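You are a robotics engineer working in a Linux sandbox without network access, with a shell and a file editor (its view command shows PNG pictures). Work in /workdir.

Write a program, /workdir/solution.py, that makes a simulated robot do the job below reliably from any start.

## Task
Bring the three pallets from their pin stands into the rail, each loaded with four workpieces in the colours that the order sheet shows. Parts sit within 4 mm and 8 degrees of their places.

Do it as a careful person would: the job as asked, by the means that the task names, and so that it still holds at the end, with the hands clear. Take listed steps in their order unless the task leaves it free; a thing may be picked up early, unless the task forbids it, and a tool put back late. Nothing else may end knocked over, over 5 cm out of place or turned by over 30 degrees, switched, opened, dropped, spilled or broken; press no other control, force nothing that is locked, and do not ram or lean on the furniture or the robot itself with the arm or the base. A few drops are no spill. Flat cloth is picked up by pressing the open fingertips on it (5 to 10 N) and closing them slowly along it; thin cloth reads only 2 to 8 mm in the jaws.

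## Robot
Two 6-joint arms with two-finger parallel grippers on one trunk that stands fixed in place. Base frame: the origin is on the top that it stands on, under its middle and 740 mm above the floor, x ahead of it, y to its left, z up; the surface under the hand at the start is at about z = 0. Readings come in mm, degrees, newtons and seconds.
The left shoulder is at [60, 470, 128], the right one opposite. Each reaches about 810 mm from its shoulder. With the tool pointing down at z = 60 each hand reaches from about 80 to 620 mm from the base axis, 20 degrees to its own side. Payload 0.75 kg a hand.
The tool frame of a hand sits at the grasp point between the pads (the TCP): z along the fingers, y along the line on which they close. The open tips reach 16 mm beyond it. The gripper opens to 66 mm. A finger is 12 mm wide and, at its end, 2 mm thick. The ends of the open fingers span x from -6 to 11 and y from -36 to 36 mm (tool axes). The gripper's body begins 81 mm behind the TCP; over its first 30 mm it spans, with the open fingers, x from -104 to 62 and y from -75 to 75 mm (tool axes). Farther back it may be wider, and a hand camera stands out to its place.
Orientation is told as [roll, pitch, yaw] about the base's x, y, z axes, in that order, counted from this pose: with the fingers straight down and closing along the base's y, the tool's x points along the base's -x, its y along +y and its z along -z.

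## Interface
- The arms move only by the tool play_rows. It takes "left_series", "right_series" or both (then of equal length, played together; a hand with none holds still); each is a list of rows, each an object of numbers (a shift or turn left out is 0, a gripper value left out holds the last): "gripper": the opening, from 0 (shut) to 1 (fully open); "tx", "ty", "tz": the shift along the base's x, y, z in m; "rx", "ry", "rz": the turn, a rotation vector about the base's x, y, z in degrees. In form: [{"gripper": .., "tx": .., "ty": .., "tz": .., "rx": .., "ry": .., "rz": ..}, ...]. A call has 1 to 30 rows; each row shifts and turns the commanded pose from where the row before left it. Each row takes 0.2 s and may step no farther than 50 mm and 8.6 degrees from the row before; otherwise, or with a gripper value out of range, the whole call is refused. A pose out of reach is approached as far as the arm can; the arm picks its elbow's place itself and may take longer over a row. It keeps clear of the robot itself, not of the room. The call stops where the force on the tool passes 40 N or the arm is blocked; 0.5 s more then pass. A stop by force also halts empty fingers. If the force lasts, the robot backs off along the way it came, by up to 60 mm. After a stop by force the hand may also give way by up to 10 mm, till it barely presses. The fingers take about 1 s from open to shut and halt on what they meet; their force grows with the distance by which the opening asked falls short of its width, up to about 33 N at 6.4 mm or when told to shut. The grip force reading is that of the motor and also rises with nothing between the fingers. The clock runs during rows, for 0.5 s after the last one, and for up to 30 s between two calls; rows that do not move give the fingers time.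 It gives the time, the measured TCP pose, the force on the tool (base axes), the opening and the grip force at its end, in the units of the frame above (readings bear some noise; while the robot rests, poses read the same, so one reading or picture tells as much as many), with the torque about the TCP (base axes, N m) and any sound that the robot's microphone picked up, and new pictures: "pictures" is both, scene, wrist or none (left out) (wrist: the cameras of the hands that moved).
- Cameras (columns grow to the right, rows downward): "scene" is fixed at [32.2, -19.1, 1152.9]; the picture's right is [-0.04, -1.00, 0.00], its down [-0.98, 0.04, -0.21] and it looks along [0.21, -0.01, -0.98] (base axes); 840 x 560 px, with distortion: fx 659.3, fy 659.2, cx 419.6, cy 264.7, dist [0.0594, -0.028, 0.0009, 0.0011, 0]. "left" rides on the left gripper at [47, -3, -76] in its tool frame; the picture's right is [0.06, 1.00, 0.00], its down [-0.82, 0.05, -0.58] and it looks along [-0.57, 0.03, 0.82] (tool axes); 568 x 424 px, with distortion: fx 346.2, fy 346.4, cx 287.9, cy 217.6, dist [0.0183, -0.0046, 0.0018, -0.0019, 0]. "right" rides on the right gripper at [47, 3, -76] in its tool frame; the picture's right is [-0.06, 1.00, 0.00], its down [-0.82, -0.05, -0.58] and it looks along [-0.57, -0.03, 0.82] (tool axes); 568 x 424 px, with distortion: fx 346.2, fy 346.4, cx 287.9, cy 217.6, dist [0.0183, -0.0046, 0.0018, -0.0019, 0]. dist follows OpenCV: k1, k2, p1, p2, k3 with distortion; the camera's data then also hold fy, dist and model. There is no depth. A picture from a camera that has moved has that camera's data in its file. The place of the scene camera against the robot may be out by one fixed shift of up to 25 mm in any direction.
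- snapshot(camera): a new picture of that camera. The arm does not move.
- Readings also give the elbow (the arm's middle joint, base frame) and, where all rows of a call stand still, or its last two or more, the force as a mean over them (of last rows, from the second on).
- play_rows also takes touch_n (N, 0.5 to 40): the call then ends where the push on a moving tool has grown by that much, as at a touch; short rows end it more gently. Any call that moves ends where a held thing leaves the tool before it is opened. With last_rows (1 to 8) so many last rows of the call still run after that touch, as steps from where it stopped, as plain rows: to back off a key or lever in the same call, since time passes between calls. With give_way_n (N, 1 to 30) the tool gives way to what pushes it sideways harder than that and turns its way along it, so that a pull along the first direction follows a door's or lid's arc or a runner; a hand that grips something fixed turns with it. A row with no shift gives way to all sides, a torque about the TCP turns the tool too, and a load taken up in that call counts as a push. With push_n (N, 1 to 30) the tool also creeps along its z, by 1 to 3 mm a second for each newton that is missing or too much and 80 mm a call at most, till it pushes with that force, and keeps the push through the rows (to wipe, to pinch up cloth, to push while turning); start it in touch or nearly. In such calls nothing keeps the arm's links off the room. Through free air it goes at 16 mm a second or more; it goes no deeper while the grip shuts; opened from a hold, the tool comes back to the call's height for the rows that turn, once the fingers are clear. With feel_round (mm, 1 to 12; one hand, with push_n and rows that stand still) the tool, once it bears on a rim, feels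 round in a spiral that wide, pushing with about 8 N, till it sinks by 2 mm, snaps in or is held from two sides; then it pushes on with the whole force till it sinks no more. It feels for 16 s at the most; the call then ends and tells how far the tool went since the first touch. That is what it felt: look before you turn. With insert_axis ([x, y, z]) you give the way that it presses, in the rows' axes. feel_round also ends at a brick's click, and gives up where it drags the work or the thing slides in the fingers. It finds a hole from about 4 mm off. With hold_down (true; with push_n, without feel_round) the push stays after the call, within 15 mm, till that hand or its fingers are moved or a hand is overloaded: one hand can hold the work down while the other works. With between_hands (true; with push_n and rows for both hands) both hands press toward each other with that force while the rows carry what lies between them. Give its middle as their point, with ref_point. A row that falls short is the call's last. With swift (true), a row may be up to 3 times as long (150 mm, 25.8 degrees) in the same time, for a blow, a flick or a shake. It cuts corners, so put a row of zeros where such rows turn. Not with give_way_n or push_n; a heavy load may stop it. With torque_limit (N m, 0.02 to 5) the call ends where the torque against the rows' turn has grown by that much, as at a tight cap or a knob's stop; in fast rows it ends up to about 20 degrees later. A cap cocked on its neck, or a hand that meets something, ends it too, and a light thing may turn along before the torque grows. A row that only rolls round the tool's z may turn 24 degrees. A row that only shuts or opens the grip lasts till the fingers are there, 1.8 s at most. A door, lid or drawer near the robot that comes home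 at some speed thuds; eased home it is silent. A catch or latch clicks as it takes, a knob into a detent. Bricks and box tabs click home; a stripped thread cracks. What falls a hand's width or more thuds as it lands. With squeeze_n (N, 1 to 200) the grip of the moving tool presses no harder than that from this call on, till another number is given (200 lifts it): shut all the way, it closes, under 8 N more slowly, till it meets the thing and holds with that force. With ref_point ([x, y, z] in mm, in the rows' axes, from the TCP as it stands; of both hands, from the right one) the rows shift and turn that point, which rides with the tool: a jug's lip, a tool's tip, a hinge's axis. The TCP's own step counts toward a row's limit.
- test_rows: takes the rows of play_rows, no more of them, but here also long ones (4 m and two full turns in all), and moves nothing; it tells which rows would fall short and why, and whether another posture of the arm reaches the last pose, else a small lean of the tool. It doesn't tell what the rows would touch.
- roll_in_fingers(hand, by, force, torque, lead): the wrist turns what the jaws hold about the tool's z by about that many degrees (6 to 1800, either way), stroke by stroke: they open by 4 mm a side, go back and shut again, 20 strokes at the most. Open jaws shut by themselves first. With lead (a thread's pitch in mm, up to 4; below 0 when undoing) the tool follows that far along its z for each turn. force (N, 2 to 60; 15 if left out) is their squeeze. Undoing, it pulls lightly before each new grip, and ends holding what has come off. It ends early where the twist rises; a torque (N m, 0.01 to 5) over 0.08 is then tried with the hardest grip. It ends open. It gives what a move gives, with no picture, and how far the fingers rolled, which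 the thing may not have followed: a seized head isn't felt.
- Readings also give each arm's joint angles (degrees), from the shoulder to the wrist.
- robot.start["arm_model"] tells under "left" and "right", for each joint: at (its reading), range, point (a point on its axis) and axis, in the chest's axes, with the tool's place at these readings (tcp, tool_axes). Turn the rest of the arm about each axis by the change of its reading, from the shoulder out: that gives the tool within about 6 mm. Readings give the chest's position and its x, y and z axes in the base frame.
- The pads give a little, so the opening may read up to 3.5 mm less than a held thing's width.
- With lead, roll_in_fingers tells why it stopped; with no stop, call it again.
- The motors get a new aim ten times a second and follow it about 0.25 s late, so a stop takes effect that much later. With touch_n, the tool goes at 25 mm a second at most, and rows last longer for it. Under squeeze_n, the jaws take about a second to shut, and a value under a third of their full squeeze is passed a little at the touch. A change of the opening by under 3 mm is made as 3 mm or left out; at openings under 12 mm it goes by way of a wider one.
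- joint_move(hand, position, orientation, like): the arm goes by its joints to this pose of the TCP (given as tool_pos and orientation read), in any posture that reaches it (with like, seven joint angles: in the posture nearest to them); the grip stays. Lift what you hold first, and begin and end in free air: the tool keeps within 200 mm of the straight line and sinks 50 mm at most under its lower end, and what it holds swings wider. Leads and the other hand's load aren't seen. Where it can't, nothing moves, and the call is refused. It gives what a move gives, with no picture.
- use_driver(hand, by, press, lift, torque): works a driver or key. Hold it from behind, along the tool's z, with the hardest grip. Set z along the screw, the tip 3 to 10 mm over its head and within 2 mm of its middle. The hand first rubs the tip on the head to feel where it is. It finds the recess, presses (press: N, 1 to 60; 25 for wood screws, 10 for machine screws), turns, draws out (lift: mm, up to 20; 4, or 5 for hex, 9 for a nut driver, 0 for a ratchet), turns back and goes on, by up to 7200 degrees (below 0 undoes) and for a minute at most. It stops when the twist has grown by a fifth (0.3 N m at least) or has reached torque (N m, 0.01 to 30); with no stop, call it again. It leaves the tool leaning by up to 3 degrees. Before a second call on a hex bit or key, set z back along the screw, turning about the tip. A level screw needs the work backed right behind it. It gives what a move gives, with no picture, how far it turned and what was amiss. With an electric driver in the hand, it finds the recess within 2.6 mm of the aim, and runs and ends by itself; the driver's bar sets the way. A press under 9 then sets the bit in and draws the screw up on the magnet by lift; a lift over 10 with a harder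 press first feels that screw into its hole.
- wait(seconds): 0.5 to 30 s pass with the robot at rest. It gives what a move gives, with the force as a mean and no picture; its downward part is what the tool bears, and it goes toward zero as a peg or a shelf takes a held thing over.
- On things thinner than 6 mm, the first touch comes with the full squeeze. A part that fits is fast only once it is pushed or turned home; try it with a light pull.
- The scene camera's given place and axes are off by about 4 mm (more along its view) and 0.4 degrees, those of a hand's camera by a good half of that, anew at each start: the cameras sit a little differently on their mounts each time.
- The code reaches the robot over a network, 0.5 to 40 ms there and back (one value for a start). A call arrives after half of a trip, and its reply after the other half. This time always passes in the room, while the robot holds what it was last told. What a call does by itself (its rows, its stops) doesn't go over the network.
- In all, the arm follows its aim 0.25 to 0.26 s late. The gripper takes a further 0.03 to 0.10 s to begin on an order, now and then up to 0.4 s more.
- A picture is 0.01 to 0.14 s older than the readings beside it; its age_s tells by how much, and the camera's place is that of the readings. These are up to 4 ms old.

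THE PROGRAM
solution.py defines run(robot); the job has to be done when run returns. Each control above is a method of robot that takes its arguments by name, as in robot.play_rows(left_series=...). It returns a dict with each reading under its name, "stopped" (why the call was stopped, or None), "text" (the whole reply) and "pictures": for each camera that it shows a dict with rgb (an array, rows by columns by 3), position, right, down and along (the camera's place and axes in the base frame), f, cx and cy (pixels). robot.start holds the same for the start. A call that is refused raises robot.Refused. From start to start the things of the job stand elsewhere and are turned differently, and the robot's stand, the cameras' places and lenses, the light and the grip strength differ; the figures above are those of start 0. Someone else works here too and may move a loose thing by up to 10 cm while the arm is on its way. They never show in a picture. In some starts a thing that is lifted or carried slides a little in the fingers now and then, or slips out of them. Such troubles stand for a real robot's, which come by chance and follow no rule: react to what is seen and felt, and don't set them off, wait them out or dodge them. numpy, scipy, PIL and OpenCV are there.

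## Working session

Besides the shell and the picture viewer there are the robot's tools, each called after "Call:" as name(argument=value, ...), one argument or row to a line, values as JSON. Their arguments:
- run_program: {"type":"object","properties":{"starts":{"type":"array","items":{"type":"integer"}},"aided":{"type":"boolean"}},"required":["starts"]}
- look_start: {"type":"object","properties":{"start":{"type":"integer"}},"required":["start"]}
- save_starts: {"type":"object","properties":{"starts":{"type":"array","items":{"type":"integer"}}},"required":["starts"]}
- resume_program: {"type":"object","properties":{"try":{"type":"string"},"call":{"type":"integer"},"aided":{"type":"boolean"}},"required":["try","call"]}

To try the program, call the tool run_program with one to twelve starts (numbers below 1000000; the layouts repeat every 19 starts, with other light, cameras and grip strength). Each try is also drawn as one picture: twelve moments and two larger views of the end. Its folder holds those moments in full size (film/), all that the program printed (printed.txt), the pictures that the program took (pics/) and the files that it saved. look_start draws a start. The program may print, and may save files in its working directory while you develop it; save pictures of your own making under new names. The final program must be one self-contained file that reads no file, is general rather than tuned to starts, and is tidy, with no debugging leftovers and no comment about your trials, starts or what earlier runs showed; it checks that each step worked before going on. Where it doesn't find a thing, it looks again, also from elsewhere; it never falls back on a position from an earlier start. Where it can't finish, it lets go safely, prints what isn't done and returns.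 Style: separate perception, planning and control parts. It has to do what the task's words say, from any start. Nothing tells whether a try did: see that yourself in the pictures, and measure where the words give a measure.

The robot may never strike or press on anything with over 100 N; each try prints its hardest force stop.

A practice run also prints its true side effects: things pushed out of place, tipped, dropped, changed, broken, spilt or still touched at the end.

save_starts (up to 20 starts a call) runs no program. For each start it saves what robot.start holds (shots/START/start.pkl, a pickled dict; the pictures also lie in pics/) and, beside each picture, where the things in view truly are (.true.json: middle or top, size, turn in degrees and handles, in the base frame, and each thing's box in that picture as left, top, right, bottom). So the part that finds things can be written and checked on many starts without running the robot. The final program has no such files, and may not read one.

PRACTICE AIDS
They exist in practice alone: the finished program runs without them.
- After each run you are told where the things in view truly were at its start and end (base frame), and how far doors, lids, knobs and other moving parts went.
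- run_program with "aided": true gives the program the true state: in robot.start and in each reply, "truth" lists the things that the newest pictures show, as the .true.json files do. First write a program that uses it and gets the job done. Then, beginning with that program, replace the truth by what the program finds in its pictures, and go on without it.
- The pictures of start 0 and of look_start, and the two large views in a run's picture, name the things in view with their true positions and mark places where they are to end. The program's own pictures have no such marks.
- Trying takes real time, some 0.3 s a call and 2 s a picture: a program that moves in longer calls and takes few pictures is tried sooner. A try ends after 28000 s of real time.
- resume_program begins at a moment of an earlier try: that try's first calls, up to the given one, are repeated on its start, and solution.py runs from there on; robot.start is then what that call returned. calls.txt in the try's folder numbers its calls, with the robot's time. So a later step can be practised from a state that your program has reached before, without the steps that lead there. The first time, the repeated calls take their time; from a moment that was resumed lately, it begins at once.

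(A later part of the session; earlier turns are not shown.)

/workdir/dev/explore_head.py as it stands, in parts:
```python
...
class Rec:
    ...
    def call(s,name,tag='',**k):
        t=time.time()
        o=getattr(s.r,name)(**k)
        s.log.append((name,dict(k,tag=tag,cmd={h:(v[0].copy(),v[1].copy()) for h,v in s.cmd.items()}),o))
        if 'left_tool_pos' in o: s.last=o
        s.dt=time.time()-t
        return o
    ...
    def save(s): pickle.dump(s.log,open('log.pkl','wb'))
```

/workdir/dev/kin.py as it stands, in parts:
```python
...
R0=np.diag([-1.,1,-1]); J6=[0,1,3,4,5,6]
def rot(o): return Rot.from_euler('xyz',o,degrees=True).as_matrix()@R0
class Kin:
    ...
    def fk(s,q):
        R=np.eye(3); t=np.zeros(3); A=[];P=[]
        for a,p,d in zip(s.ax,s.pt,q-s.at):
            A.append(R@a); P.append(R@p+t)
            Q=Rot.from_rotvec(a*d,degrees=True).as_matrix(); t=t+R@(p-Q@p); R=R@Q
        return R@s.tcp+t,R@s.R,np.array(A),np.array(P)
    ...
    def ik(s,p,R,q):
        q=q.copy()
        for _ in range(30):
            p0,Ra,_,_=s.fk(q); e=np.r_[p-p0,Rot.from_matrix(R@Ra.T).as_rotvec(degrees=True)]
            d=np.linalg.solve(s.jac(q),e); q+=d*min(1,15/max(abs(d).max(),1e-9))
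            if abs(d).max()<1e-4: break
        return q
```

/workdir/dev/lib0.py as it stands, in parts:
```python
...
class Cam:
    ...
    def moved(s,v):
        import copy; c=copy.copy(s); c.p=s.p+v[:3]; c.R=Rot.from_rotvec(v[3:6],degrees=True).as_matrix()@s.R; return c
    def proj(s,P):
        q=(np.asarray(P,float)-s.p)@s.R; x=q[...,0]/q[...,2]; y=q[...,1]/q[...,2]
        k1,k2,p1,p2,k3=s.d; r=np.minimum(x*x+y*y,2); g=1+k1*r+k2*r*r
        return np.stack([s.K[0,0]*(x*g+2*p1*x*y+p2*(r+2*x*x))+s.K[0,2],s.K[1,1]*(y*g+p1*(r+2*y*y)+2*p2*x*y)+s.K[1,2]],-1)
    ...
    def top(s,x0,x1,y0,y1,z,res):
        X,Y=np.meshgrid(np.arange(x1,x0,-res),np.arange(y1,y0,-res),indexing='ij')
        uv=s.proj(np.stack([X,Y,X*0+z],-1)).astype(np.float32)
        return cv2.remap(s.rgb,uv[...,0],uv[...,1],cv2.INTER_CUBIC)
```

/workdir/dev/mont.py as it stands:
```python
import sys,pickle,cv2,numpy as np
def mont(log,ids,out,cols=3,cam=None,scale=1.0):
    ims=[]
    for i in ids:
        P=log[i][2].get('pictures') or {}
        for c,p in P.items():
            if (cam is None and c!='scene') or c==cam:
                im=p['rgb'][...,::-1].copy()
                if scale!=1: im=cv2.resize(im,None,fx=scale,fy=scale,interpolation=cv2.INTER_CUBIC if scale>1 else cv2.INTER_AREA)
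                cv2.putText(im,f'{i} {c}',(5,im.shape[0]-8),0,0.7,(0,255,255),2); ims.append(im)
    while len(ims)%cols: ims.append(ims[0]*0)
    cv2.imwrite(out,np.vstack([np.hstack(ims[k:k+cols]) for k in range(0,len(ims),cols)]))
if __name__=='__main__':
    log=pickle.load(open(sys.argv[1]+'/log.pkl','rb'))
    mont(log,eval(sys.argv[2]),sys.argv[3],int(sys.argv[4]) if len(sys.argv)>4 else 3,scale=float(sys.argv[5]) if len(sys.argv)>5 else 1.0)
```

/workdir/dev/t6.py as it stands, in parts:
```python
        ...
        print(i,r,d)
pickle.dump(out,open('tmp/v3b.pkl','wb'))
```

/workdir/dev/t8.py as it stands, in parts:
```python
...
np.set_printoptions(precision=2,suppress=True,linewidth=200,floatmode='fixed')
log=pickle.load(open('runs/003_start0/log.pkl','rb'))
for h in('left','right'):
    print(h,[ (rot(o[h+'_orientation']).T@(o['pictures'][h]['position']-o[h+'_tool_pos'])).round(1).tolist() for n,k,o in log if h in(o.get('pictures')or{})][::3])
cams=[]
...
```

```bash
cd /workdir && python3 -c "import matplotlib; print(matplotlib.__version__)"; cat > dev/t9.py <<'EOF'
import sys,time; sys.path.insert(0,'dev')
from lib0 import *
from scipy.signal import find_peaks
np.set_printoptions(precision=1,suppress=True,linewidth=200,floatmode='fixed')
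log=pickle.load(open('runs/003_start0/log.pkl','rb')); V=pickle.load(open('tmp/v3b.pkl','rb'))
for i,h in[(34,'left'),(35,'left'),(37,'left'),(38,'left'),(47,'right'),(48,'right'),(49,'right'),(50,'right')]:
    c=Cam(log[i][2]['pictures'][h]).moved(V[i,h])
    x0,x1=(250,275) if i in(37,49) else (215,240) if i in(34,35,47) else (260,290)
    T=c.top(x0,x1,-130,280,20,0.1).astype(float); ok=(T.sum(2)>0).all(0); pr=np.log(np.median(T,0).mean(1)+8); ys=np.arange(280,-130,-.1)
    g=ndi.gaussian_filter1d(pr,4,order=1)*10; pk,_=find_peaks(abs(g)*ndi.minimum_filter1d(ok,40),height=0.05,prominence=.04)
    print(i,c.p,[(round(ys[k]-75,1),round(g[k],2),round((ys[k]-c.p[1])/(c.p[2]-20),2)) for k in pk if min(abs(ys[k]-75-np.array([-174,-58,58,174])))<22].__repr__().replace('np.float64',''))
EOF
python3 dev/t9.py
```

```text
34 [149.0 192.9 254.9] [((194.4), (-0.08), (0.33)), ((191.3), (-0.82), (0.31)), ((189.9), (0.06), (0.31)), ((188.4), (-0.23), (0.3)), ((184.4), (-0.58), (0.28)), ((183.1), (0.05), (0.28)), ((179.7), (-0.06), (0.26)), ((178.1), (0.74), (0.26)), ((75.7), (-0.14), (-0.18)), ((74.5), (0.31), (-0.18)), ((73.3), (-0.8), (-0.19)), ((71.9), (0.07), (-0.2)), ((67.6), (-0.2), (-0.21)), ((63.6), (0.06), (-0.23)), ((61.9), (-0.09), (-0.24)), ((60.4), (0.74), (-0.24)), ((57.9), (0.09), (-0.26)), ((-40.1), (-0.93), (-0.67)), ((-41.6), (0.5), (-0.68)), ((-44.0), (0.17), (-0.69)), ((-53.2), (-0.43), (-0.73)), ((-55.3), (-0.09), (-0.74)), ((-56.7), (0.85), (-0.74)), ((-60.6), (0.06), (-0.76))]
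35 [168.0 189.1 178.6] [((190.2), (-0.75), (0.48)), ((188.2), (-0.44), (0.47)), ((184.2), (-0.68), (0.44)), ((181.2), (-0.06), (0.42)), ((178.8), (-0.06), (0.41)), ((177.2), (0.24), (0.4)), ((176.2), (-0.19), (0.39)), ((175.1), (1.13), (0.38)), ((77.0), (-0.25), (-0.23)), ((76.1), (0.18), (-0.24)), ((75.1), (-0.61), (-0.25)), ((73.8), (0.06), (-0.25)), ((69.0), (-0.2), (-0.28)), ((65.3), (0.28), (-0.31)), ((63.9), (-0.05), (-0.32)), ((62.3), (0.61), (-0.33)), ((60.2), (0.09), (-0.34))]
37 [241.1 275.6 182.1] [((187.3), (-0.35), (-0.08)), ((183.0), (0.2), (-0.11)), ((181.1), (0.11), (-0.12)), ((172.6), (0.12), (-0.17)), ((170.0), (0.13), (-0.19)), ((167.8), (0.07), (-0.2)), ((72.0), (-0.6), (-0.79)), ((70.7), (0.05), (-0.8)), ((69.7), (-0.08), (-0.81)), ((68.5), (0.69), (-0.81)), ((-47.6), (-0.23), (-1.53)), ((-50.4), (0.5), (-1.55)), ((-165.5), (-0.08), (-2.26)), ((-167.8), (0.17), (-2.27))]
38 [210.2 143.5 183.0] [((71.6), (-0.72), (0.02)), ((66.8), (-0.08), (-0.01)), ((63.0), (-0.36), (-0.03)), ((58.6), (1.08), (-0.06)), ((-39.8), (-1.04), (-0.66)), ((-41.3), (0.38), (-0.67)), ((-43.5), (0.26), (-0.69)), ((-52.6), (-0.34), (-0.74)), ((-54.9), (-0.08), (-0.76)), ((-56.2), (0.9), (-0.76)), ((-60.2), (0.05), (-0.79))]
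47 [171.5 -37.2 218.0] [((-58.7), (-0.36), (0.27)), ((-61.9), (-0.13), (0.25)), ((-66.0), (-0.5), (0.23)), ((-71.7), (0.73), (0.2)), ((-173.2), (-0.23), (-0.31)), ((-174.4), (0.26), (-0.31)), ((-175.7), (-0.38), (-0.32)), ((-182.3), (-0.23), (-0.35)), ((-185.9), (0.44), (-0.37)), ((-188.5), (0.39), (-0.39))]
48 [211.1 -76.5 152.0] [((49.7), (-0.06), (1.52)), ((-64.2), (-0.48), (0.66)), ((-68.1), (-0.43), (0.63)), ((-75.9), (0.07), (0.57)), ((-77.4), (-0.15), (0.56)), ((-78.9), (1.16), (0.55)), ((-175.1), (-0.2), (-0.18)), ((-175.9), (0.15), (-0.18)), ((-176.8), (-0.84), (-0.19)), ((-182.5), (-0.18), (-0.23)), ((-186.3), (0.43), (-0.26))]
49 [ 245.8 -128.3  174.7] [((51.9), (-0.46), (1.65)), ((48.2), (-0.35), (1.63)), ((-66.6), (-0.77), (0.88)), ((-70.2), (-0.54), (0.86)), ((-79.8), (-0.24), (0.8)), ((-169.1), (-0.11), (0.22)), ((-179.1), (-0.14), (0.16)), ((-181.0), (0.08), (0.14)), ((-188.8), (-0.26), (0.09)), ((-193.7), (0.97), (0.06))]
50 [212.2  15.8 175.5] [((58.0), (-0.72), (0.75)), ((53.9), (-0.53), (0.73)), ((45.2), (-0.17), (0.67)), ((42.1), (0.95), (0.65)), ((36.9), (0.07), (0.62)), ((-56.4), (-0.62), (0.02)), ((-61.1), (-0.13), (-0.01)), ((-64.8), (-0.19), (-0.04)), ((-69.1), (0.98), (-0.06))]Traceback (most recent call last):
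  File "<string>", line 1, in <module>
    import matplotlib; print(matplotlib.__version__)
    ^^^^^^^^^^^^^^^^^
ModuleNotFoundError: No module named 'matplotlib'
```

View /workdir/runs/003_start0/film.png

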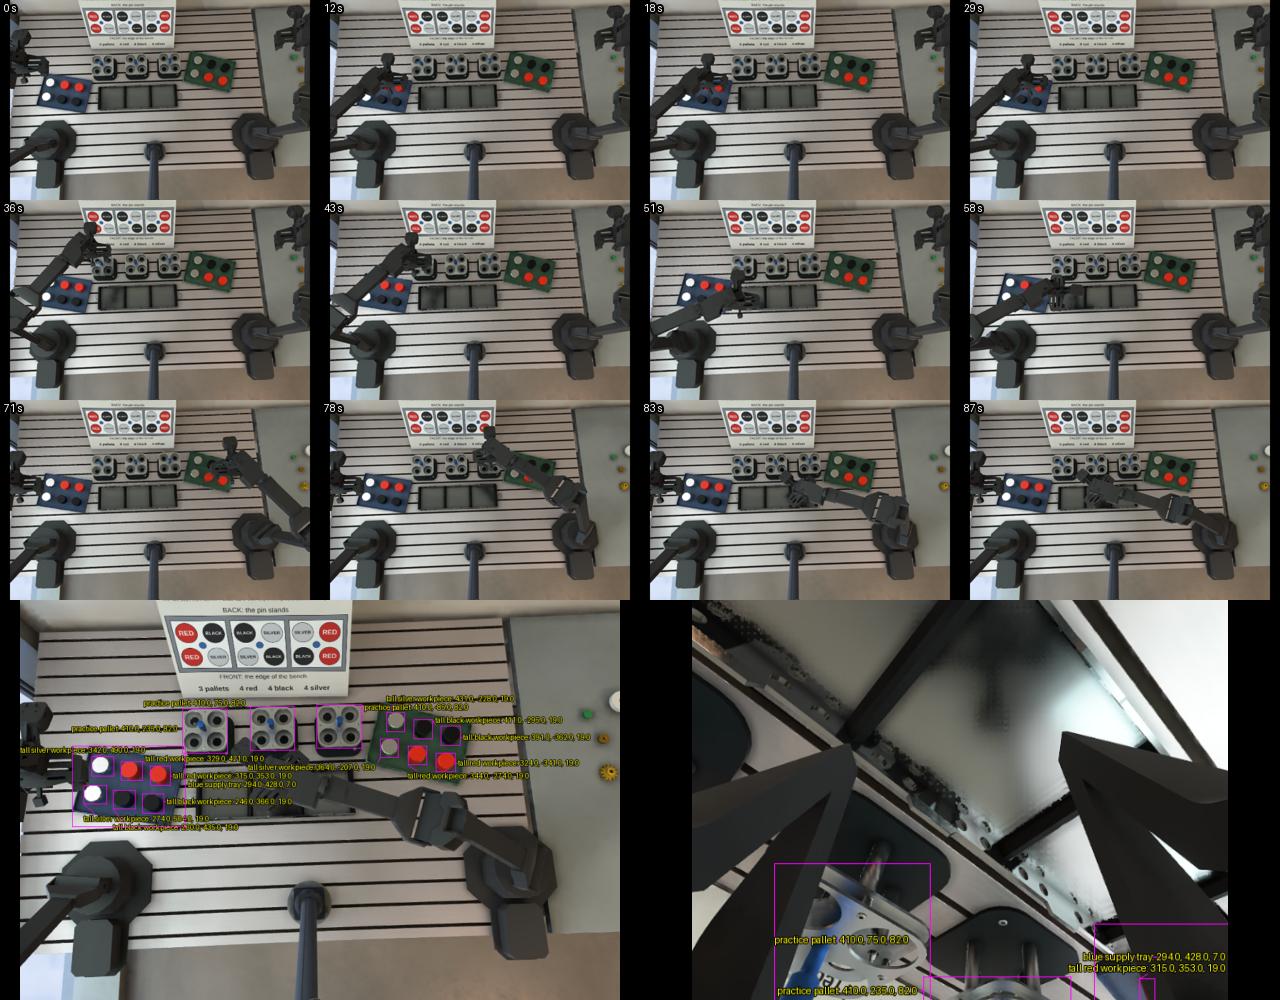

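```bash
cd /workdir && cat > dev/t10.py <<'EOF'
import sys,time,json; sys.path.insert(0,'dev')
from groove import *
np.set_printoptions(precision=1,suppress=True,linewidth=200,floatmode='fixed')
acc=[];tops=[]
for i in (0,1,3,4,5,6,8,9,10,11,14,15,18):
    s=pickle.load(open(f'shots/{i}/start.pkl','rb')); c=Cam(s['pictures']['scene'])
    T=json.load(open(f'shots/{i}/pics/000_scene.true.json'))['things']
    P=np.array([t['centre'] for t in T if 'pallet' in t['name']]); cx,cy=P[1,0]-150,P[1,1]
    # camera from handle tops, red tops: coarse via red centroids
    im=c.rgb.astype(float); red=(im[...,0]>1.9*im[...,1])&(im[...,0]>100)
    n,lab,st,ce=cv2.connectedComponentsWithStats(red.astype(np.uint8))
    W=np.array([t['centre'] for t in T if 'red' in t['name']]); uv=c.proj(W); U=np.array([ce[np.argmin(np.linalg.norm(ce[1:]-u,axis=1))+1] for u in uv])
    c=c.moved(least_squares(lambda v:np.r_[(c.moved(v).proj(W)-U).ravel(),v[3:]/.3],np.zeros(6)).x)
    t=c.top(cx-80,cx+80,cy-230,cy+230,10,0.25).astype(float); tops.append(t)
    pr=np.log(np.median(t[200:440],0).mean(1)+8); ys=np.arange(230,-230,-.25)
    g=ndi.gaussian_filter1d(pr,2,order=1); e=[]
    for y in(189,63,-63,-189):
        m=abs(ys-y)<14; e+=[ys[m][g[m].argmin()],ys[m][g[m].argmax()]]
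    print(i,c.p[1]-cy,np.array(e),np.diff(np.array(e).reshape(4,2).mean(1)))
cv2.imwrite('tmp/a.png',np.mean(tops,0)[...,::-1]*1.3)
EOF
python3 dev/t10.py
```

```text
0 -101.40977466419733 [ 188.0  175.2   56.8   53.0  -66.2  -69.5 -180.5 -192.2] [-126.8 -122.8 -118.5]
1 -3.9659847959712096 [ 191.2  179.2   68.2   56.5  -55.2  -67.2 -178.8 -190.8] [-122.9 -123.6 -123.5]
3 -48.61161781922311 [ 190.2  177.2   67.2   54.5  -56.0  -68.8 -179.2 -192.2] [-122.9 -123.2 -123.4]
4 -98.11014904462468 [ 191.0  178.0   68.0   55.2  -55.5  -68.0 -178.8 -191.8] [-122.9 -123.4 -123.5]
5 24.65571375681698 [ 192.5  180.2   69.8   57.5  -53.8  -66.0 -177.2 -189.5] [-122.8 -123.5 -123.5]
6 -63.19421830563952 [ 191.5  179.5   68.2   56.0  -55.2  -67.8 -179.5 -191.2] [-123.4 -123.6 -123.9]
8 -3.948465295278851 [ 190.2  178.0   67.5   55.2  -55.5  -68.0 -179.0 -191.2] [-122.8 -123.1 -123.4]
9 -104.91607232707103 [ 190.0  177.0   67.2   54.2  -56.0  -68.8 -179.2 -192.2] [-122.8 -123.1 -123.4]
10 21.470148639508785 [ 191.0  179.0   68.0   56.0  -55.2  -67.2 -178.5 -191.0] [-123.0 -123.2 -123.5]
11 -107.19886575264185 [ 190.8  177.8   67.5   55.0  -55.8  -68.2 -179.5 -191.8] [-123.0 -123.2 -123.6]
14 -11.153877757565226 [ 191.8  179.0   68.2   55.8  -55.2  -67.8 -178.5 -191.2] [-123.4 -123.5 -123.4]
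15 140.89709534388564 [ 191.8  179.2   68.2   56.0  -54.8  -67.2 -178.0 -190.8] [-123.4 -123.1 -123.4]
18 -12.376306111013378 [ 191.5  179.0   68.0   55.5  -55.2  -67.8 -178.8 -191.0] [-123.5 -123.2 -123.4][ WARN:0@1.957] global loadsave.cpp:1063 imwrite_ Unsupported depth image for selected encoder is fallbacked to CV_8U.
```

View /workdir/tmp/a.png

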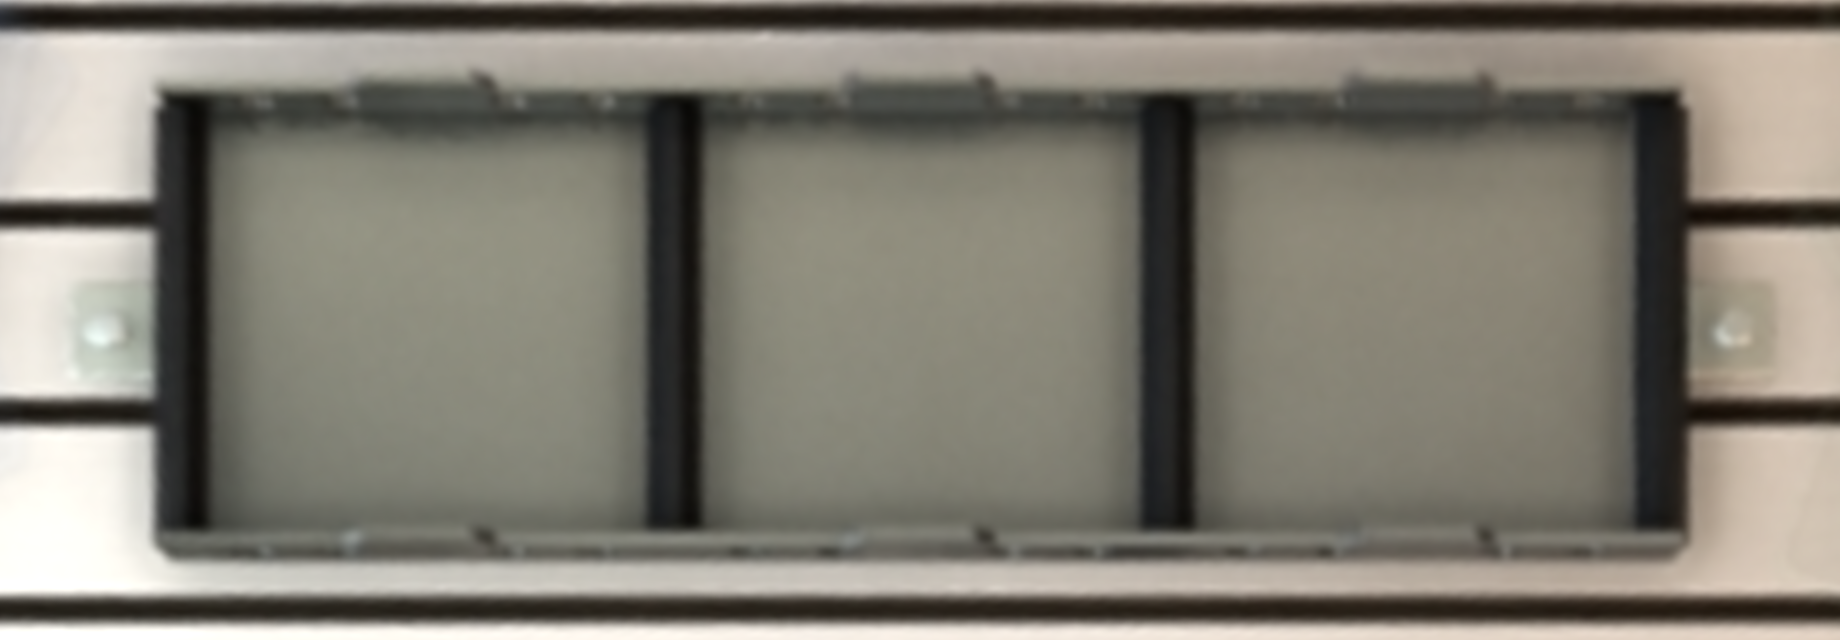

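```bash
cd /workdir
cat dev/explore_head.py > solution.py; sed -n '2,$p' dev/kin.py >> solution.py; cat >> solution.py <<'EOF'
TH={'left':np.array([0.55,-1.34,1.02,-0.12,-1.06,0.03,0.54,-0.46,0.01]),'right':np.array([0.58,1.14,-0.82,-2.93,1.27,-1.07,-0.19,-0.24,0.02])}
D=np.array([.25,.7,.6,.3,.4,.3])
class Sv:
    def __init__(s,r,h):
        s.r=r;s.h=h;s.K=Kin(r.last if 'arm_model' in r.last else r.log[0][2],h); s.dir=np.zeros(6)
    def q(s):
        o=s.r.last; return s.K.ik(np.array(o[s.h+'_tool_pos']),rot(o[s.h+'_orientation']),np.array(o[s.h+'_joint angles'])[J6])
    def delta(s,q):
        p,R,A,P=s.K.fk(q); g=np.array([np.cross(p-R[:,2]*130-P[j],[0,0,-1])@A[j] for j in range(6)])/300
        d=TH[s.h][:6].copy(); d[[1,2,4]]+=TH[s.h][6:]*g[[1,2,4]]; return d
    def want(s,p,yaw):
        q=s.K.ik(np.array(p,float),rot([0,0,yaw]),s.q()); return q-s.delta(q)
    def qc(s): return s.K.ik(*s.r.cmd[s.h],s.q())
    def goq(s,qc,**k):
        p,R,_,_=s.K.fk(qc); d=qc-s.qc(); s.dir=np.where(abs(d)>.02,np.sign(d),s.dir)
        return s.r.go(s.h,p,Rot.from_matrix(R@R0).as_euler('xyz',degrees=True),**k)
    def err(s,p,yaw): 
        q=s.q(); return s.K.fk(q+s.delta(q))[0]-p
    def go(s,p,yaw,n=0,**k):
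        qs=s.want(p,yaw); pic=k.pop('pic','none')
        for it in range(n+1):
            e=qs-s.q(); qc=s.qc()
            if it and np.linalg.norm(s.err(p,yaw))<0.5: break
            act=abs(e)>np.array([.03,.04,.05,.08,.08,.3])
            sg=np.sign(e); new=qc+np.where(act,e+np.where(sg!=s.dir,sg*D*1.5,0),0)
            o=s.goq(new,**k); k['step']=2
            print('     true err',s.err(p,yaw).round(2))
        if pic!='none': s.r.call('play_rows',tag=k.get('tag','')+' pic',pictures=pic,**{s.h+'_series':[{'tx':0.0}]})
    def grip(s,g,pic='none',**k):
        if pic!='none': k['pictures']=pic
        o=s.r.call('play_rows',tag='grip',**{s.h+'_series':[{'gripper':g},{'tx':0.0},{'tx':0.0}]},**k)
        print(len(s.r.log)-1,'grip',g,o[s.h+'_finger_gap'],o[s.h+'_grasp_force'],o[s.h+'_tool_pos'],o[s.h+'_wrist_force'],o['t'],o['stopped'],[l for l in o['text'].split('\n') if 'sound' in l])
def run(robot):
    r=Rec(robot); rng=np.random.default_rng(0)
    try:
        L=Sv(r,'left');Rr=Sv(r,'right')
        for S,places in((L,[([260,200,150],45),([280,60,150],-45),([300,430,150],0)]),(Rr,[([240,-70,150],45),([280,40,150],-45)])):
            for p,yaw in places:
                S.go(p,yaw,tag='fr0'); q0=S.qc()
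                for k in range(14): S.goq(q0+rng.uniform(-1,1,6)*[1,2.2,2.2,1.5,1.5,1.5],step=3,tag='fr',hold=2)
                for w in(1,3): r.call('wait',tag='wait',seconds=w)
            S.go([300,S.K.pt[0][1]*.9,200],0)
        for S,py,by,wps in((L,235,199,[((315,353),(1,1)),((246,366),(1,-1)),((342,490),(-1,-1)),((329,421),(-1,1))]),(Rr,-85,-49,[((364,-207),(1,1)),((411,-295),(-1,1))])):
            S.go([410,py,200],0,tag='p0'); S.go([408,py,140],0,n=2,tag='p1',pic='wrist')
            S.go([412,py,104],0,n=3,step=10,tag='p2'); S.grip(0.0,'wrist')
            S.go([412,py,130],0,step=6,tag='lift',pic='wrist')
            S.go([262,by,110],0,step=20,tag='carry',pic='wrist')
            S.go([262,by,82],0,n=3,step=8,tag='hover',pic='wrist')
            S.go([262,by,58],0,n=1,step=5,tag='down',pic='wrist')
            S.go([262,by,50],0,step=2,tag='down2')
            S.grip(0.5); S.go([262,by,100],0,step=10,tag='up'); S.grip(1.0); S.go([240,by,110],0,tag='look',pic='both')
            for w,(sx,sy) in wps:
                yaw=45*sx*sy; off=2*np.array([np.cos(np.radians(yaw)),np.sin(np.radians(yaw))]); w=np.array(w)+off
                S.go([*w,110],yaw,tag='w0'); S.go([*w,75],yaw,n=1,tag='w1',pic='wrist')
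                S.go([*w,36],yaw,n=2,step=10,tag='w2'); S.grip(0.0,'wrist')
                S.go([*w,110],yaw,step=15,tag='wlift')
                t=np.array([260+27*sx,by+27*sy])+off
                S.go([*t,110],yaw,tag='wcarry',pic='wrist')
                S.go([*t,62],yaw,n=1,step=10,tag='whover',pic='wrist')
                S.go([*t,52],yaw,n=5,step=3,tag='wlow',pic='wrist')
                S.go([*t,45],yaw,step=2,tag='win'); S.go([*t,39],yaw,step=2,tag='win2',pic='wrist')
                S.grip(46/66); S.go([*t,70],yaw,step=6,tag='wup'); S.go([*t,110],yaw,g=1.0,tag='wup2',pic='wrist')
            S.go([300,S.K.pt[0][1]*.9,200],0)
        r.call('snapshot',camera='scene')
        S=Rr; S.go([200,-250,60],0); S.grip(0.0); S.go([200,-250,25],0,step=8,n=1)
        o=r.go('right',r.cmd['right'][0]-[0,0,30],Rot.from_matrix(r.cmd['right'][1]@R0).as_euler('xyz',degrees=True),step=2,tag='touch',touch_n=4); print(o['text'][:300])
        for k in range(5): r.go('right',r.cmd['right'][0]+[0,0,4*k],Rot.from_matrix(r.cmd['right'][1]@R0).as_euler('xyz',degrees=True),step=2,tag='after')
    finally:
        r.save()
EOF
```

```text
(no output)
```

Call:
run_program(
  starts=[0],
  aided=true,
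)

```text
start 0: the program ran to its end; ended at 621 s after 324 calls; force stops 0; side effects: none; picture: runs/004_start0/film.png
truly, at the start (base frame, mm): practice pallet middle [410.0, 235.0, 82.0], turned -90.0 degrees; practice pallet middle [410.0, 75.0, 82.0], turned -90.0 degrees; practice pallet middle [410.0, -85.0, 82.0], turned -90.0 degrees; tall red workpiece middle [329.0, 421.0, 19.0], turned 79.0 degrees; tall silver workpiece middle [274.0, 504.0, 19.0], turned 79.0 degrees; tall red workpiece middle [315.0, 353.0, 19.0], turned 79.0 degrees; tall black workpiece middle [246.0, 366.0, 19.0], turned 79.0 degrees; tall silver workpiece middle [342.0, 490.0, 19.0], turned 79.0 degrees; tall black workpiece middle [411.0, -295.0, 19.0], turned 73.0 degrees; tall black workpiece middle [260.0, 435.0, 19.0], turned 79.0 degrees; tall silver workpiece middle [364.0, -207.0, 19.0], turned 73.0 degrees; tall black workpiece middle [391.0, -362.0, 19.0], turned 73.0 degrees; tall red workpiece middle [324.0, -341.0, 19.0], turned 73.0 degrees; tall silver workpiece middle [431.0, -228.0, 19.0], turned 73.0 degrees; tall red workpiece middle [344.0, -274.0, 19.0], turned 73.0 degrees; green centre cap middle [435.0, -705.0, 8.0], turned -90.0 degrees
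truly, at the end (base frame, mm): practice pallet middle [261.0, 197.0, 31.0], turned -88.0 degrees; practice pallet middle [410.0, 75.0, 82.0], turned -90.0 degrees; practice pallet middle [261.0, -49.0, 31.0], turned -88.0 degrees; tall red workpiece middle [233.0, 223.0, 21.0], turned 79.0 degrees; tall silver workpiece middle [274.0, 504.0, 19.0], turned 79.0 degrees; tall red workpiece middle [287.0, 226.0, 28.0], turned 83.0 degrees; tall black workpiece middle [289.0, 171.0, 21.0], turned 79.0 degrees; tall silver workpiece middle [235.0, 170.0, 21.0], turned 78.0 degrees; tall black workpiece middle [234.0, -22.0, 21.0], turned 68.0 degrees; tall black workpiece middle [260.0, 435.0, 19.0], turned 79.0 degrees; tall silver workpiece middle [288.0, -22.0, 21.0], turned 68.0 degrees; tall black workpiece middle [391.0, -362.0, 19.0], turned 73.0 degrees; tall red workpiece middle [324.0, -341.0, 19.0], turned 73.0 degrees; tall silver workpiece middle [431.0, -228.0, 19.0], turned 73.0 degrees; tall red workpiece middle [344.0, -274.0, 19.0], turned 73.0 degrees; green supply tray middle [377.0, -285.0, 7.0], turned -107.0 degrees
 2.7
     true err [-0.51  1.28 -0.53]
311 wup2 right cmd [231.  -15.7 122.5] [  2.5   5.1 -46.6] err [ -0.3  -6.8 -12.9] ori [-0.5, 2.8, -47.0] F [0.9, -0.9, -4.1] gap 65.7 0.0 t 597.9 stop None real 0.7
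     true err [ 1.04 -0.94 -2.24]
313  right cmd [ 298.  -414.5  199.5] [ 4.5 -3.  -2.1] err [-0.4 -0.9  2.1] ori [4.1, -3.2, -2.2] F [3.8, 1.8, 0.0] gap 65.7 0.0 t 602.4 stop None real 1.8
     true err [-0.1   0.29  2.55]
315  right cmd [ 193.2 -246.5   53.6] [ 1.9  2.  -3.5] err [ 0.6 -5.2  6.1] ori [1.2, 1.2, -3.2] F [-0.6, -2.1, 1.9] gap 65.7 0.1 t 605.2 stop None real 1.1
     true err [-0.87 -3.95 -0.41]
316 grip 0.0 0.0 24.5 [193.5, -251.1, 59.2] [0.5, -1.7, 1.1] 607.1 None []
317  right cmd [ 196.3 -244.7   20.2] [ 2.9  2.3 -4.3] err [-0.8 -1.1  7.3] ori [2.3, 1.1, -4.1] F [0.2, 1.5, 3.8] gap 0.0 24.0 t 609.1 stop None real 0.7
     true err [-0.2   2.32  1.7 ]
318  right cmd [ 196.5 -247.    18.5] [ 2.8  2.3 -3.9] err [-0.8 -1.7  6.4] ori [2.4, 1.2, -3.5] F [1.0, 2.0, 2.6] gap 0.0 24.0 t 610.4 stop None real 0.6
     true err [-0.11 -0.61 -0.93]
319 touch right cmd [ 196.5 -247.   -11.5] [ 2.8  2.3 -3.9] err [-1.  -1.7 28.2] ori [2.5, 1.2, -3.6] F [0.0, 0.4, 2.2] gap 0.0 24.1 t 612.4 stop stopped in row 7 (right hand): the force on the tool changed by as much as was asked; the commanded pose now lies on the row's line, as far along as the tool got real 1.0
t: 612.4
left_tool_pos: [298.2, 422.6, 203.8]
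left_orientation: [-0.3, 0.1, 1.4]
left_wrist_force: [0.4, 1.0, 0.1]
left_moment: [0.01, -0.01, -0.03]
left_finger_gap: 65.7
left_grasp_force: 0.1
left_joint angles: [11.0, -21.7, 0.0, 116.6, 0.3, 85.3, 12.4]
left_elbow: [4.9, 481.2, 428.8]
right_tool_po
320 after right cmd [ 196.5 -247.   -11.5] [ 2.8  2.3 -3.9] err [-2.2 -3.6 28.3] ori [2.0, 1.5, -3.5] F [-1.9, -1.1, 0.3] gap 0.0 24.5 t 613.5 stop None real 0.6
321 after right cmd [ 196.5 -247.    -7.5] [ 2.8  2.3 -3.9] err [-4.  -6.5 24.3] ori [1.2, 2.0, -3.6] F [-0.1, 1.3, -4.7] gap 0.0 24.4 t 614.8 stop None real 0.6
322 after right cmd [ 196.5 -247.     0.5] [ 2.8  2.3 -3.9] err [-4.  -6.8 24.8] ori [1.1, 2.1, -3.4] F [-0.6, 0.6, -4.8] gap 0.0 24.5 t 616.6 stop None real 0.8
323 after right cmd [ 196.5 -247.    12.5] [ 2.8  2.3 -3.9] err [-4.2 -6.9 24.1] ori [1.1, 2.1, -3.3] F [0.2, 0.1, -5.0] gap 0.0 24.6 t 618.7 stop None real 0.9
324 after right cmd [ 196.5 -247.    28.5] [ 2.8  2.3 -3.9] err [-3.8 -6.5 23.4] ori [1.1, 2.1, -3.3] F [0.5, -0.1, -4.6] gap 0.0 24.6 t 621.3 stop None real 1.0
```

```bash
cd /workdir && python3 - <<'EOF'
import re
L=open('runs/004_start0/printed.txt').read().split('\n')
out=[];on=False
for i,l in enumerate(L):
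    if ' p0 ' in l: on=True
    if not on: continue
    m=re.match(r'(\d+) (\w+) (left|right) cmd.* F (\[.*?\]) gap (\S+) (\S+) t',l)
    if m and m.group(2) in('p2','lift','hover','down','down2','w2','wlow','win','win2','wup'): out.append(f"{m.group(1)} {m.group(2)} F{m.group(4)} g{m.group(5)} {L[i+1].strip()[9:]}".replace(', ',' '))
    elif ' grip ' in l: out.append(l[:60])
print('\n'.join(out[:62]))
import pickle
log=pickle.load(open('runs/004_start0/log.pkl','rb'))
print([(i,k['tag']) for i,(n,k,o) in enumerate(log) if i and o.get('pictures')])
EOF
```

```text
93 p2 F[-0.4 -1.0 3.2] g65.9 [-0.65  1.46 -0.17]
94 p2 F[-6.3 5.4 -0.4] g65.9 [ 0.06  2.54 -1.5 ]
95 p2 F[2.1 -1.3 -2.8] g65.9 [ 2.12 -2.98  0.46]
96 p2 F[7.9 -5.0 -0.6] g65.9 [-2.95  2.58 -0.51]
97 grip 0.0 15.1 32.7 [409.7, 239.2, 102.5] [8.3, -6.5, 0.6]
98 lift F[0.7 -1.1 -7.3] g15.1 [-0.73  0.74 -4.46]
102 hover F[1.9 -1.8 1.6] g15.1 [0.65 0.29 0.03]
103 hover F[0.0 -1.1 0.3] g15.1 [-1.04 -0.38 -0.17]
104 hover F[-4.6 4.9 -2.6] g15.1 [-0.14 -0.49  0.13]
105 hover F[0.1 0.5 0.0] g15.1 [ 1.06  1.69 -0.29]
107 down F[0.5 0.2 1.3] g15.1 [-0.58 -1.37  1.09]
108 down F[0.7 -1.8 1.0] g15.1 [-0.47  0.94 -1.32]
110 down2 F[-1.1 0.4 8.5] g15.1 [0.51 0.02 2.51]
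111 grip 0.5 33.0 0.1 [264.1, 200.9, 51.0] [0.9, -1.7, -0.1]
113 grip 1.0 65.9 0.1 [264.4, 202.2, 99.2] [-1.3, 1.1, -0.7]
120 w2 F[0.4 0.8 3.0] g65.9 [ 0.2  -0.46 -0.29]
121 w2 F[-4.9 1.1 -0.3] g65.9 [-1.6  -0.71 -0.58]
122 w2 F[6.6 -3.1 -1.5] g65.9 [2.31 0.42 1.1 ]
123 grip 0.0 38.6 32.9 [319.7, 358.2, 35.5] [6.4, -3.2, 0.0]
130 wlow F[-0.1 1.9 2.3] g38.6 [ 0.79  1.73 -1.13]
131 wlow F[6.0 -5.5 -2.2] g38.6 [-0.32 -1.45  1.11]
132 wlow F[-1.5 0.4 2.3] g38.6 [-1.59  2.86 -0.65]
133 wlow F[-4.9 4.4 -0.2] g38.6 [ 2.07 -3.87 -0.28]
134 wlow F[6.2 -5.1 -2.4] g38.6 [-0.    2.33  0.68]
135 wlow F[-4.6 6.2 -1.6] g38.6 [-0.23 -2.35 -0.6 ]
137 win F[0.6 -2.6 10.4] g38.6 [ 1.36 -2.87  4.25]
138 win2 F[4.4 -1.9 16.5] g38.6 [6.58 3.07 3.59]
140 grip 0.696969696969697 45.6 0.4 [291.5, 234.8, 33.6] [1.
141 wup F[0.7 0.7 -5.3] g45.6 [-3.28 -0.52 -0.3 ]
148 w2 F[1.4 0.6 2.8] g65.7 [-0.13 -0.56 -0.43]
149 w2 F[5.5 -2.7 -0.6] g65.7 [ 0.19 -1.55  1.61]
150 w2 F[-4.5 0.9 0.6] g65.7 [-1.32  2.07 -1.68]
151 grip 0.0 38.6 33.3 [246.8, 369.2, 33.1] [-3.0, 2.5, -0.2
158 wlow F[-0.8 -0.6 3.0] g38.6 [ 0.79 -2.49  0.83]
159 wlow F[0.6 -2.5 0.0] g38.6 [-0.18  2.32 -1.71]
160 wlow F[-2.1 2.2 -0.2] g38.6 [ 1.21 -1.29  1.31]
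161 wlow F[3.2 -3.0 2.2] g38.6 [ 0.9   0.1  -1.18]
162 wlow F[1.5 -0.8 -5.7] g38.6 [-0.79  0.62  1.18]
163 wlow F[1.1 -2.2 2.3] g38.6 [-0.1  -1.68 -0.35]
165 win F[-0.1 0.5 6.9] g38.6 [ 0.49 -0.09  2.12]
166 win2 F[-4.0 4.4 17.6] g38.6 [ 1.39 -0.89  7.25]
168 grip 0.696969696969697 45.6 0.5 [291.8, 171.9, 44.8] [-0
169 wup F[-0.2 0.8 -4.3] g45.6 [-0.56  2.12 -8.4 ]
176 w2 F[-1.0 -0.6 2.0] g65.7 [-2.21  0.86 -2.04]
177 w2 F[-0.1 2.3 -4.3] g65.7 [-0.98  2.12  1.97]
178 w2 F[1.5 0.4 3.3] g65.7 [ 1.37 -1.88 -2.28]
179 grip 0.0 38.9 33.0 [343.9, 491.8, 32.0] [3.2, 0.9, 3.9] 
186 wlow F[0.1 -0.7 1.3] g38.9 [ 0.41 -3.11  0.94]
187 wlow F[0.1 -1.7 1.3] g38.9 [ 0.15  2.7  -1.42]
188 wlow F[-0.2 2.4 -4.5] g38.9 [ 1.72 -3.82  2.24]
189 wlow F[4.3 -6.7 -1.4] g38.9 [-1.14  2.82  0.07]
190 wlow F[-3.7 6.4 -1.2] g38.9 [ 0.93 -1.   -0.88]
191 wlow F[1.1 -0.1 -5.9] g38.9 [-0.87 -0.09  0.28]
193 win F[0.9 -2.1 8.7] g38.9 [-0.78 -1.98  0.76]
194 win2 F[-1.2 1.9 14.8] g38.9 [ 1.61 -1.11  5.18]
196 grip 0.696969696969697 45.9 0.1 [238.2, 174.4, 42.4] [-0
197 wup F[0.4 1.1 -5.8] g45.9 [-1.53  2.31 -5.81]
204 w2 F[0.7 -1.0 3.6] g65.9 [ 1.09 -0.16  0.36]
205 w2 F[3.7 -0.4 1.4] g65.9 [-1.73 -0.81 -1.67]
206 w2 F[-0.2 -0.9 -4.4] g65.9 [1.   0.95 2.64]
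207 grip 0.0 38.6 32.9 [332.8, 423.0, 37.9] [1.8, -0.8, 0.3]
214 wlow F[-0.2 -1.0 5.8] g38.6 [ 0.49 -0.27 -0.56]
[(92, 'p1 pic'), (97, 'grip'), (99, 'lift pic'), (101, 'carry pic'), (106, 'hover pic'), (109, 'down pic'), (115, 'look pic'), (119, 'w1 pic'), (123, 'grip'), (126, 'wcarry pic'), (129, 'whover pic'), (136, 'wlow pic'), (139, 'win2 pic'), (143, 'wup2 pic'), (147, 'w1 pic'), (151, 'grip'), (154, 'wcarry pic'), (157, 'whover pic'), (164, 'wlow pic'), (167, 'win2 pic'), (171, 'wup2 pic'), (175, 'w1 pic'), (179, 'grip'), (182, 'wcarry pic'), (185, 'whover pic'), (192, 'wlow pic'), (195, 'win2 pic'), (199, 'wup2 pic'), (203, 'w1 pic'), (207, 'grip'), (210, 'wcarry pic'), (213, 'whover pic'), (220, 'wlow pic'), (223, 'win2 pic'), (227, 'wup2 pic'), (233, 'p1 pic'), (238, 'grip'), (240, 'lift pic'), (242, 'carry pic'), (247, 'hover pic'), (250, 'down pic'), (256, 'look pic'), (260, 'w1 pic'), (264, 'grip'), (267, 'wcarry pic'), (270, 'whover pic'), (277, 'wlow pic'), (280, 'win2 pic'), (284, 'wup2 pic'), (288, 'w1 pic'), (292, 'grip'), (295, 'wcarry pic'), (298, 'whover pic'), (305, 'wlow pic'), (308, 'win2 pic'), (312, 'wup2 pic'), (314, '')]
```

```bash
cd /workdir && python3 dev/mont.py runs/004_start0 "[97,99,101,106,109,115,119,123,126,129,136,139]" tmp/a.png; python3 dev/mont.py runs/004_start0 "[143,147,151,157,164,171,175,185,192,213,227,270]" tmp/b.png
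```

```text
(no output)
```

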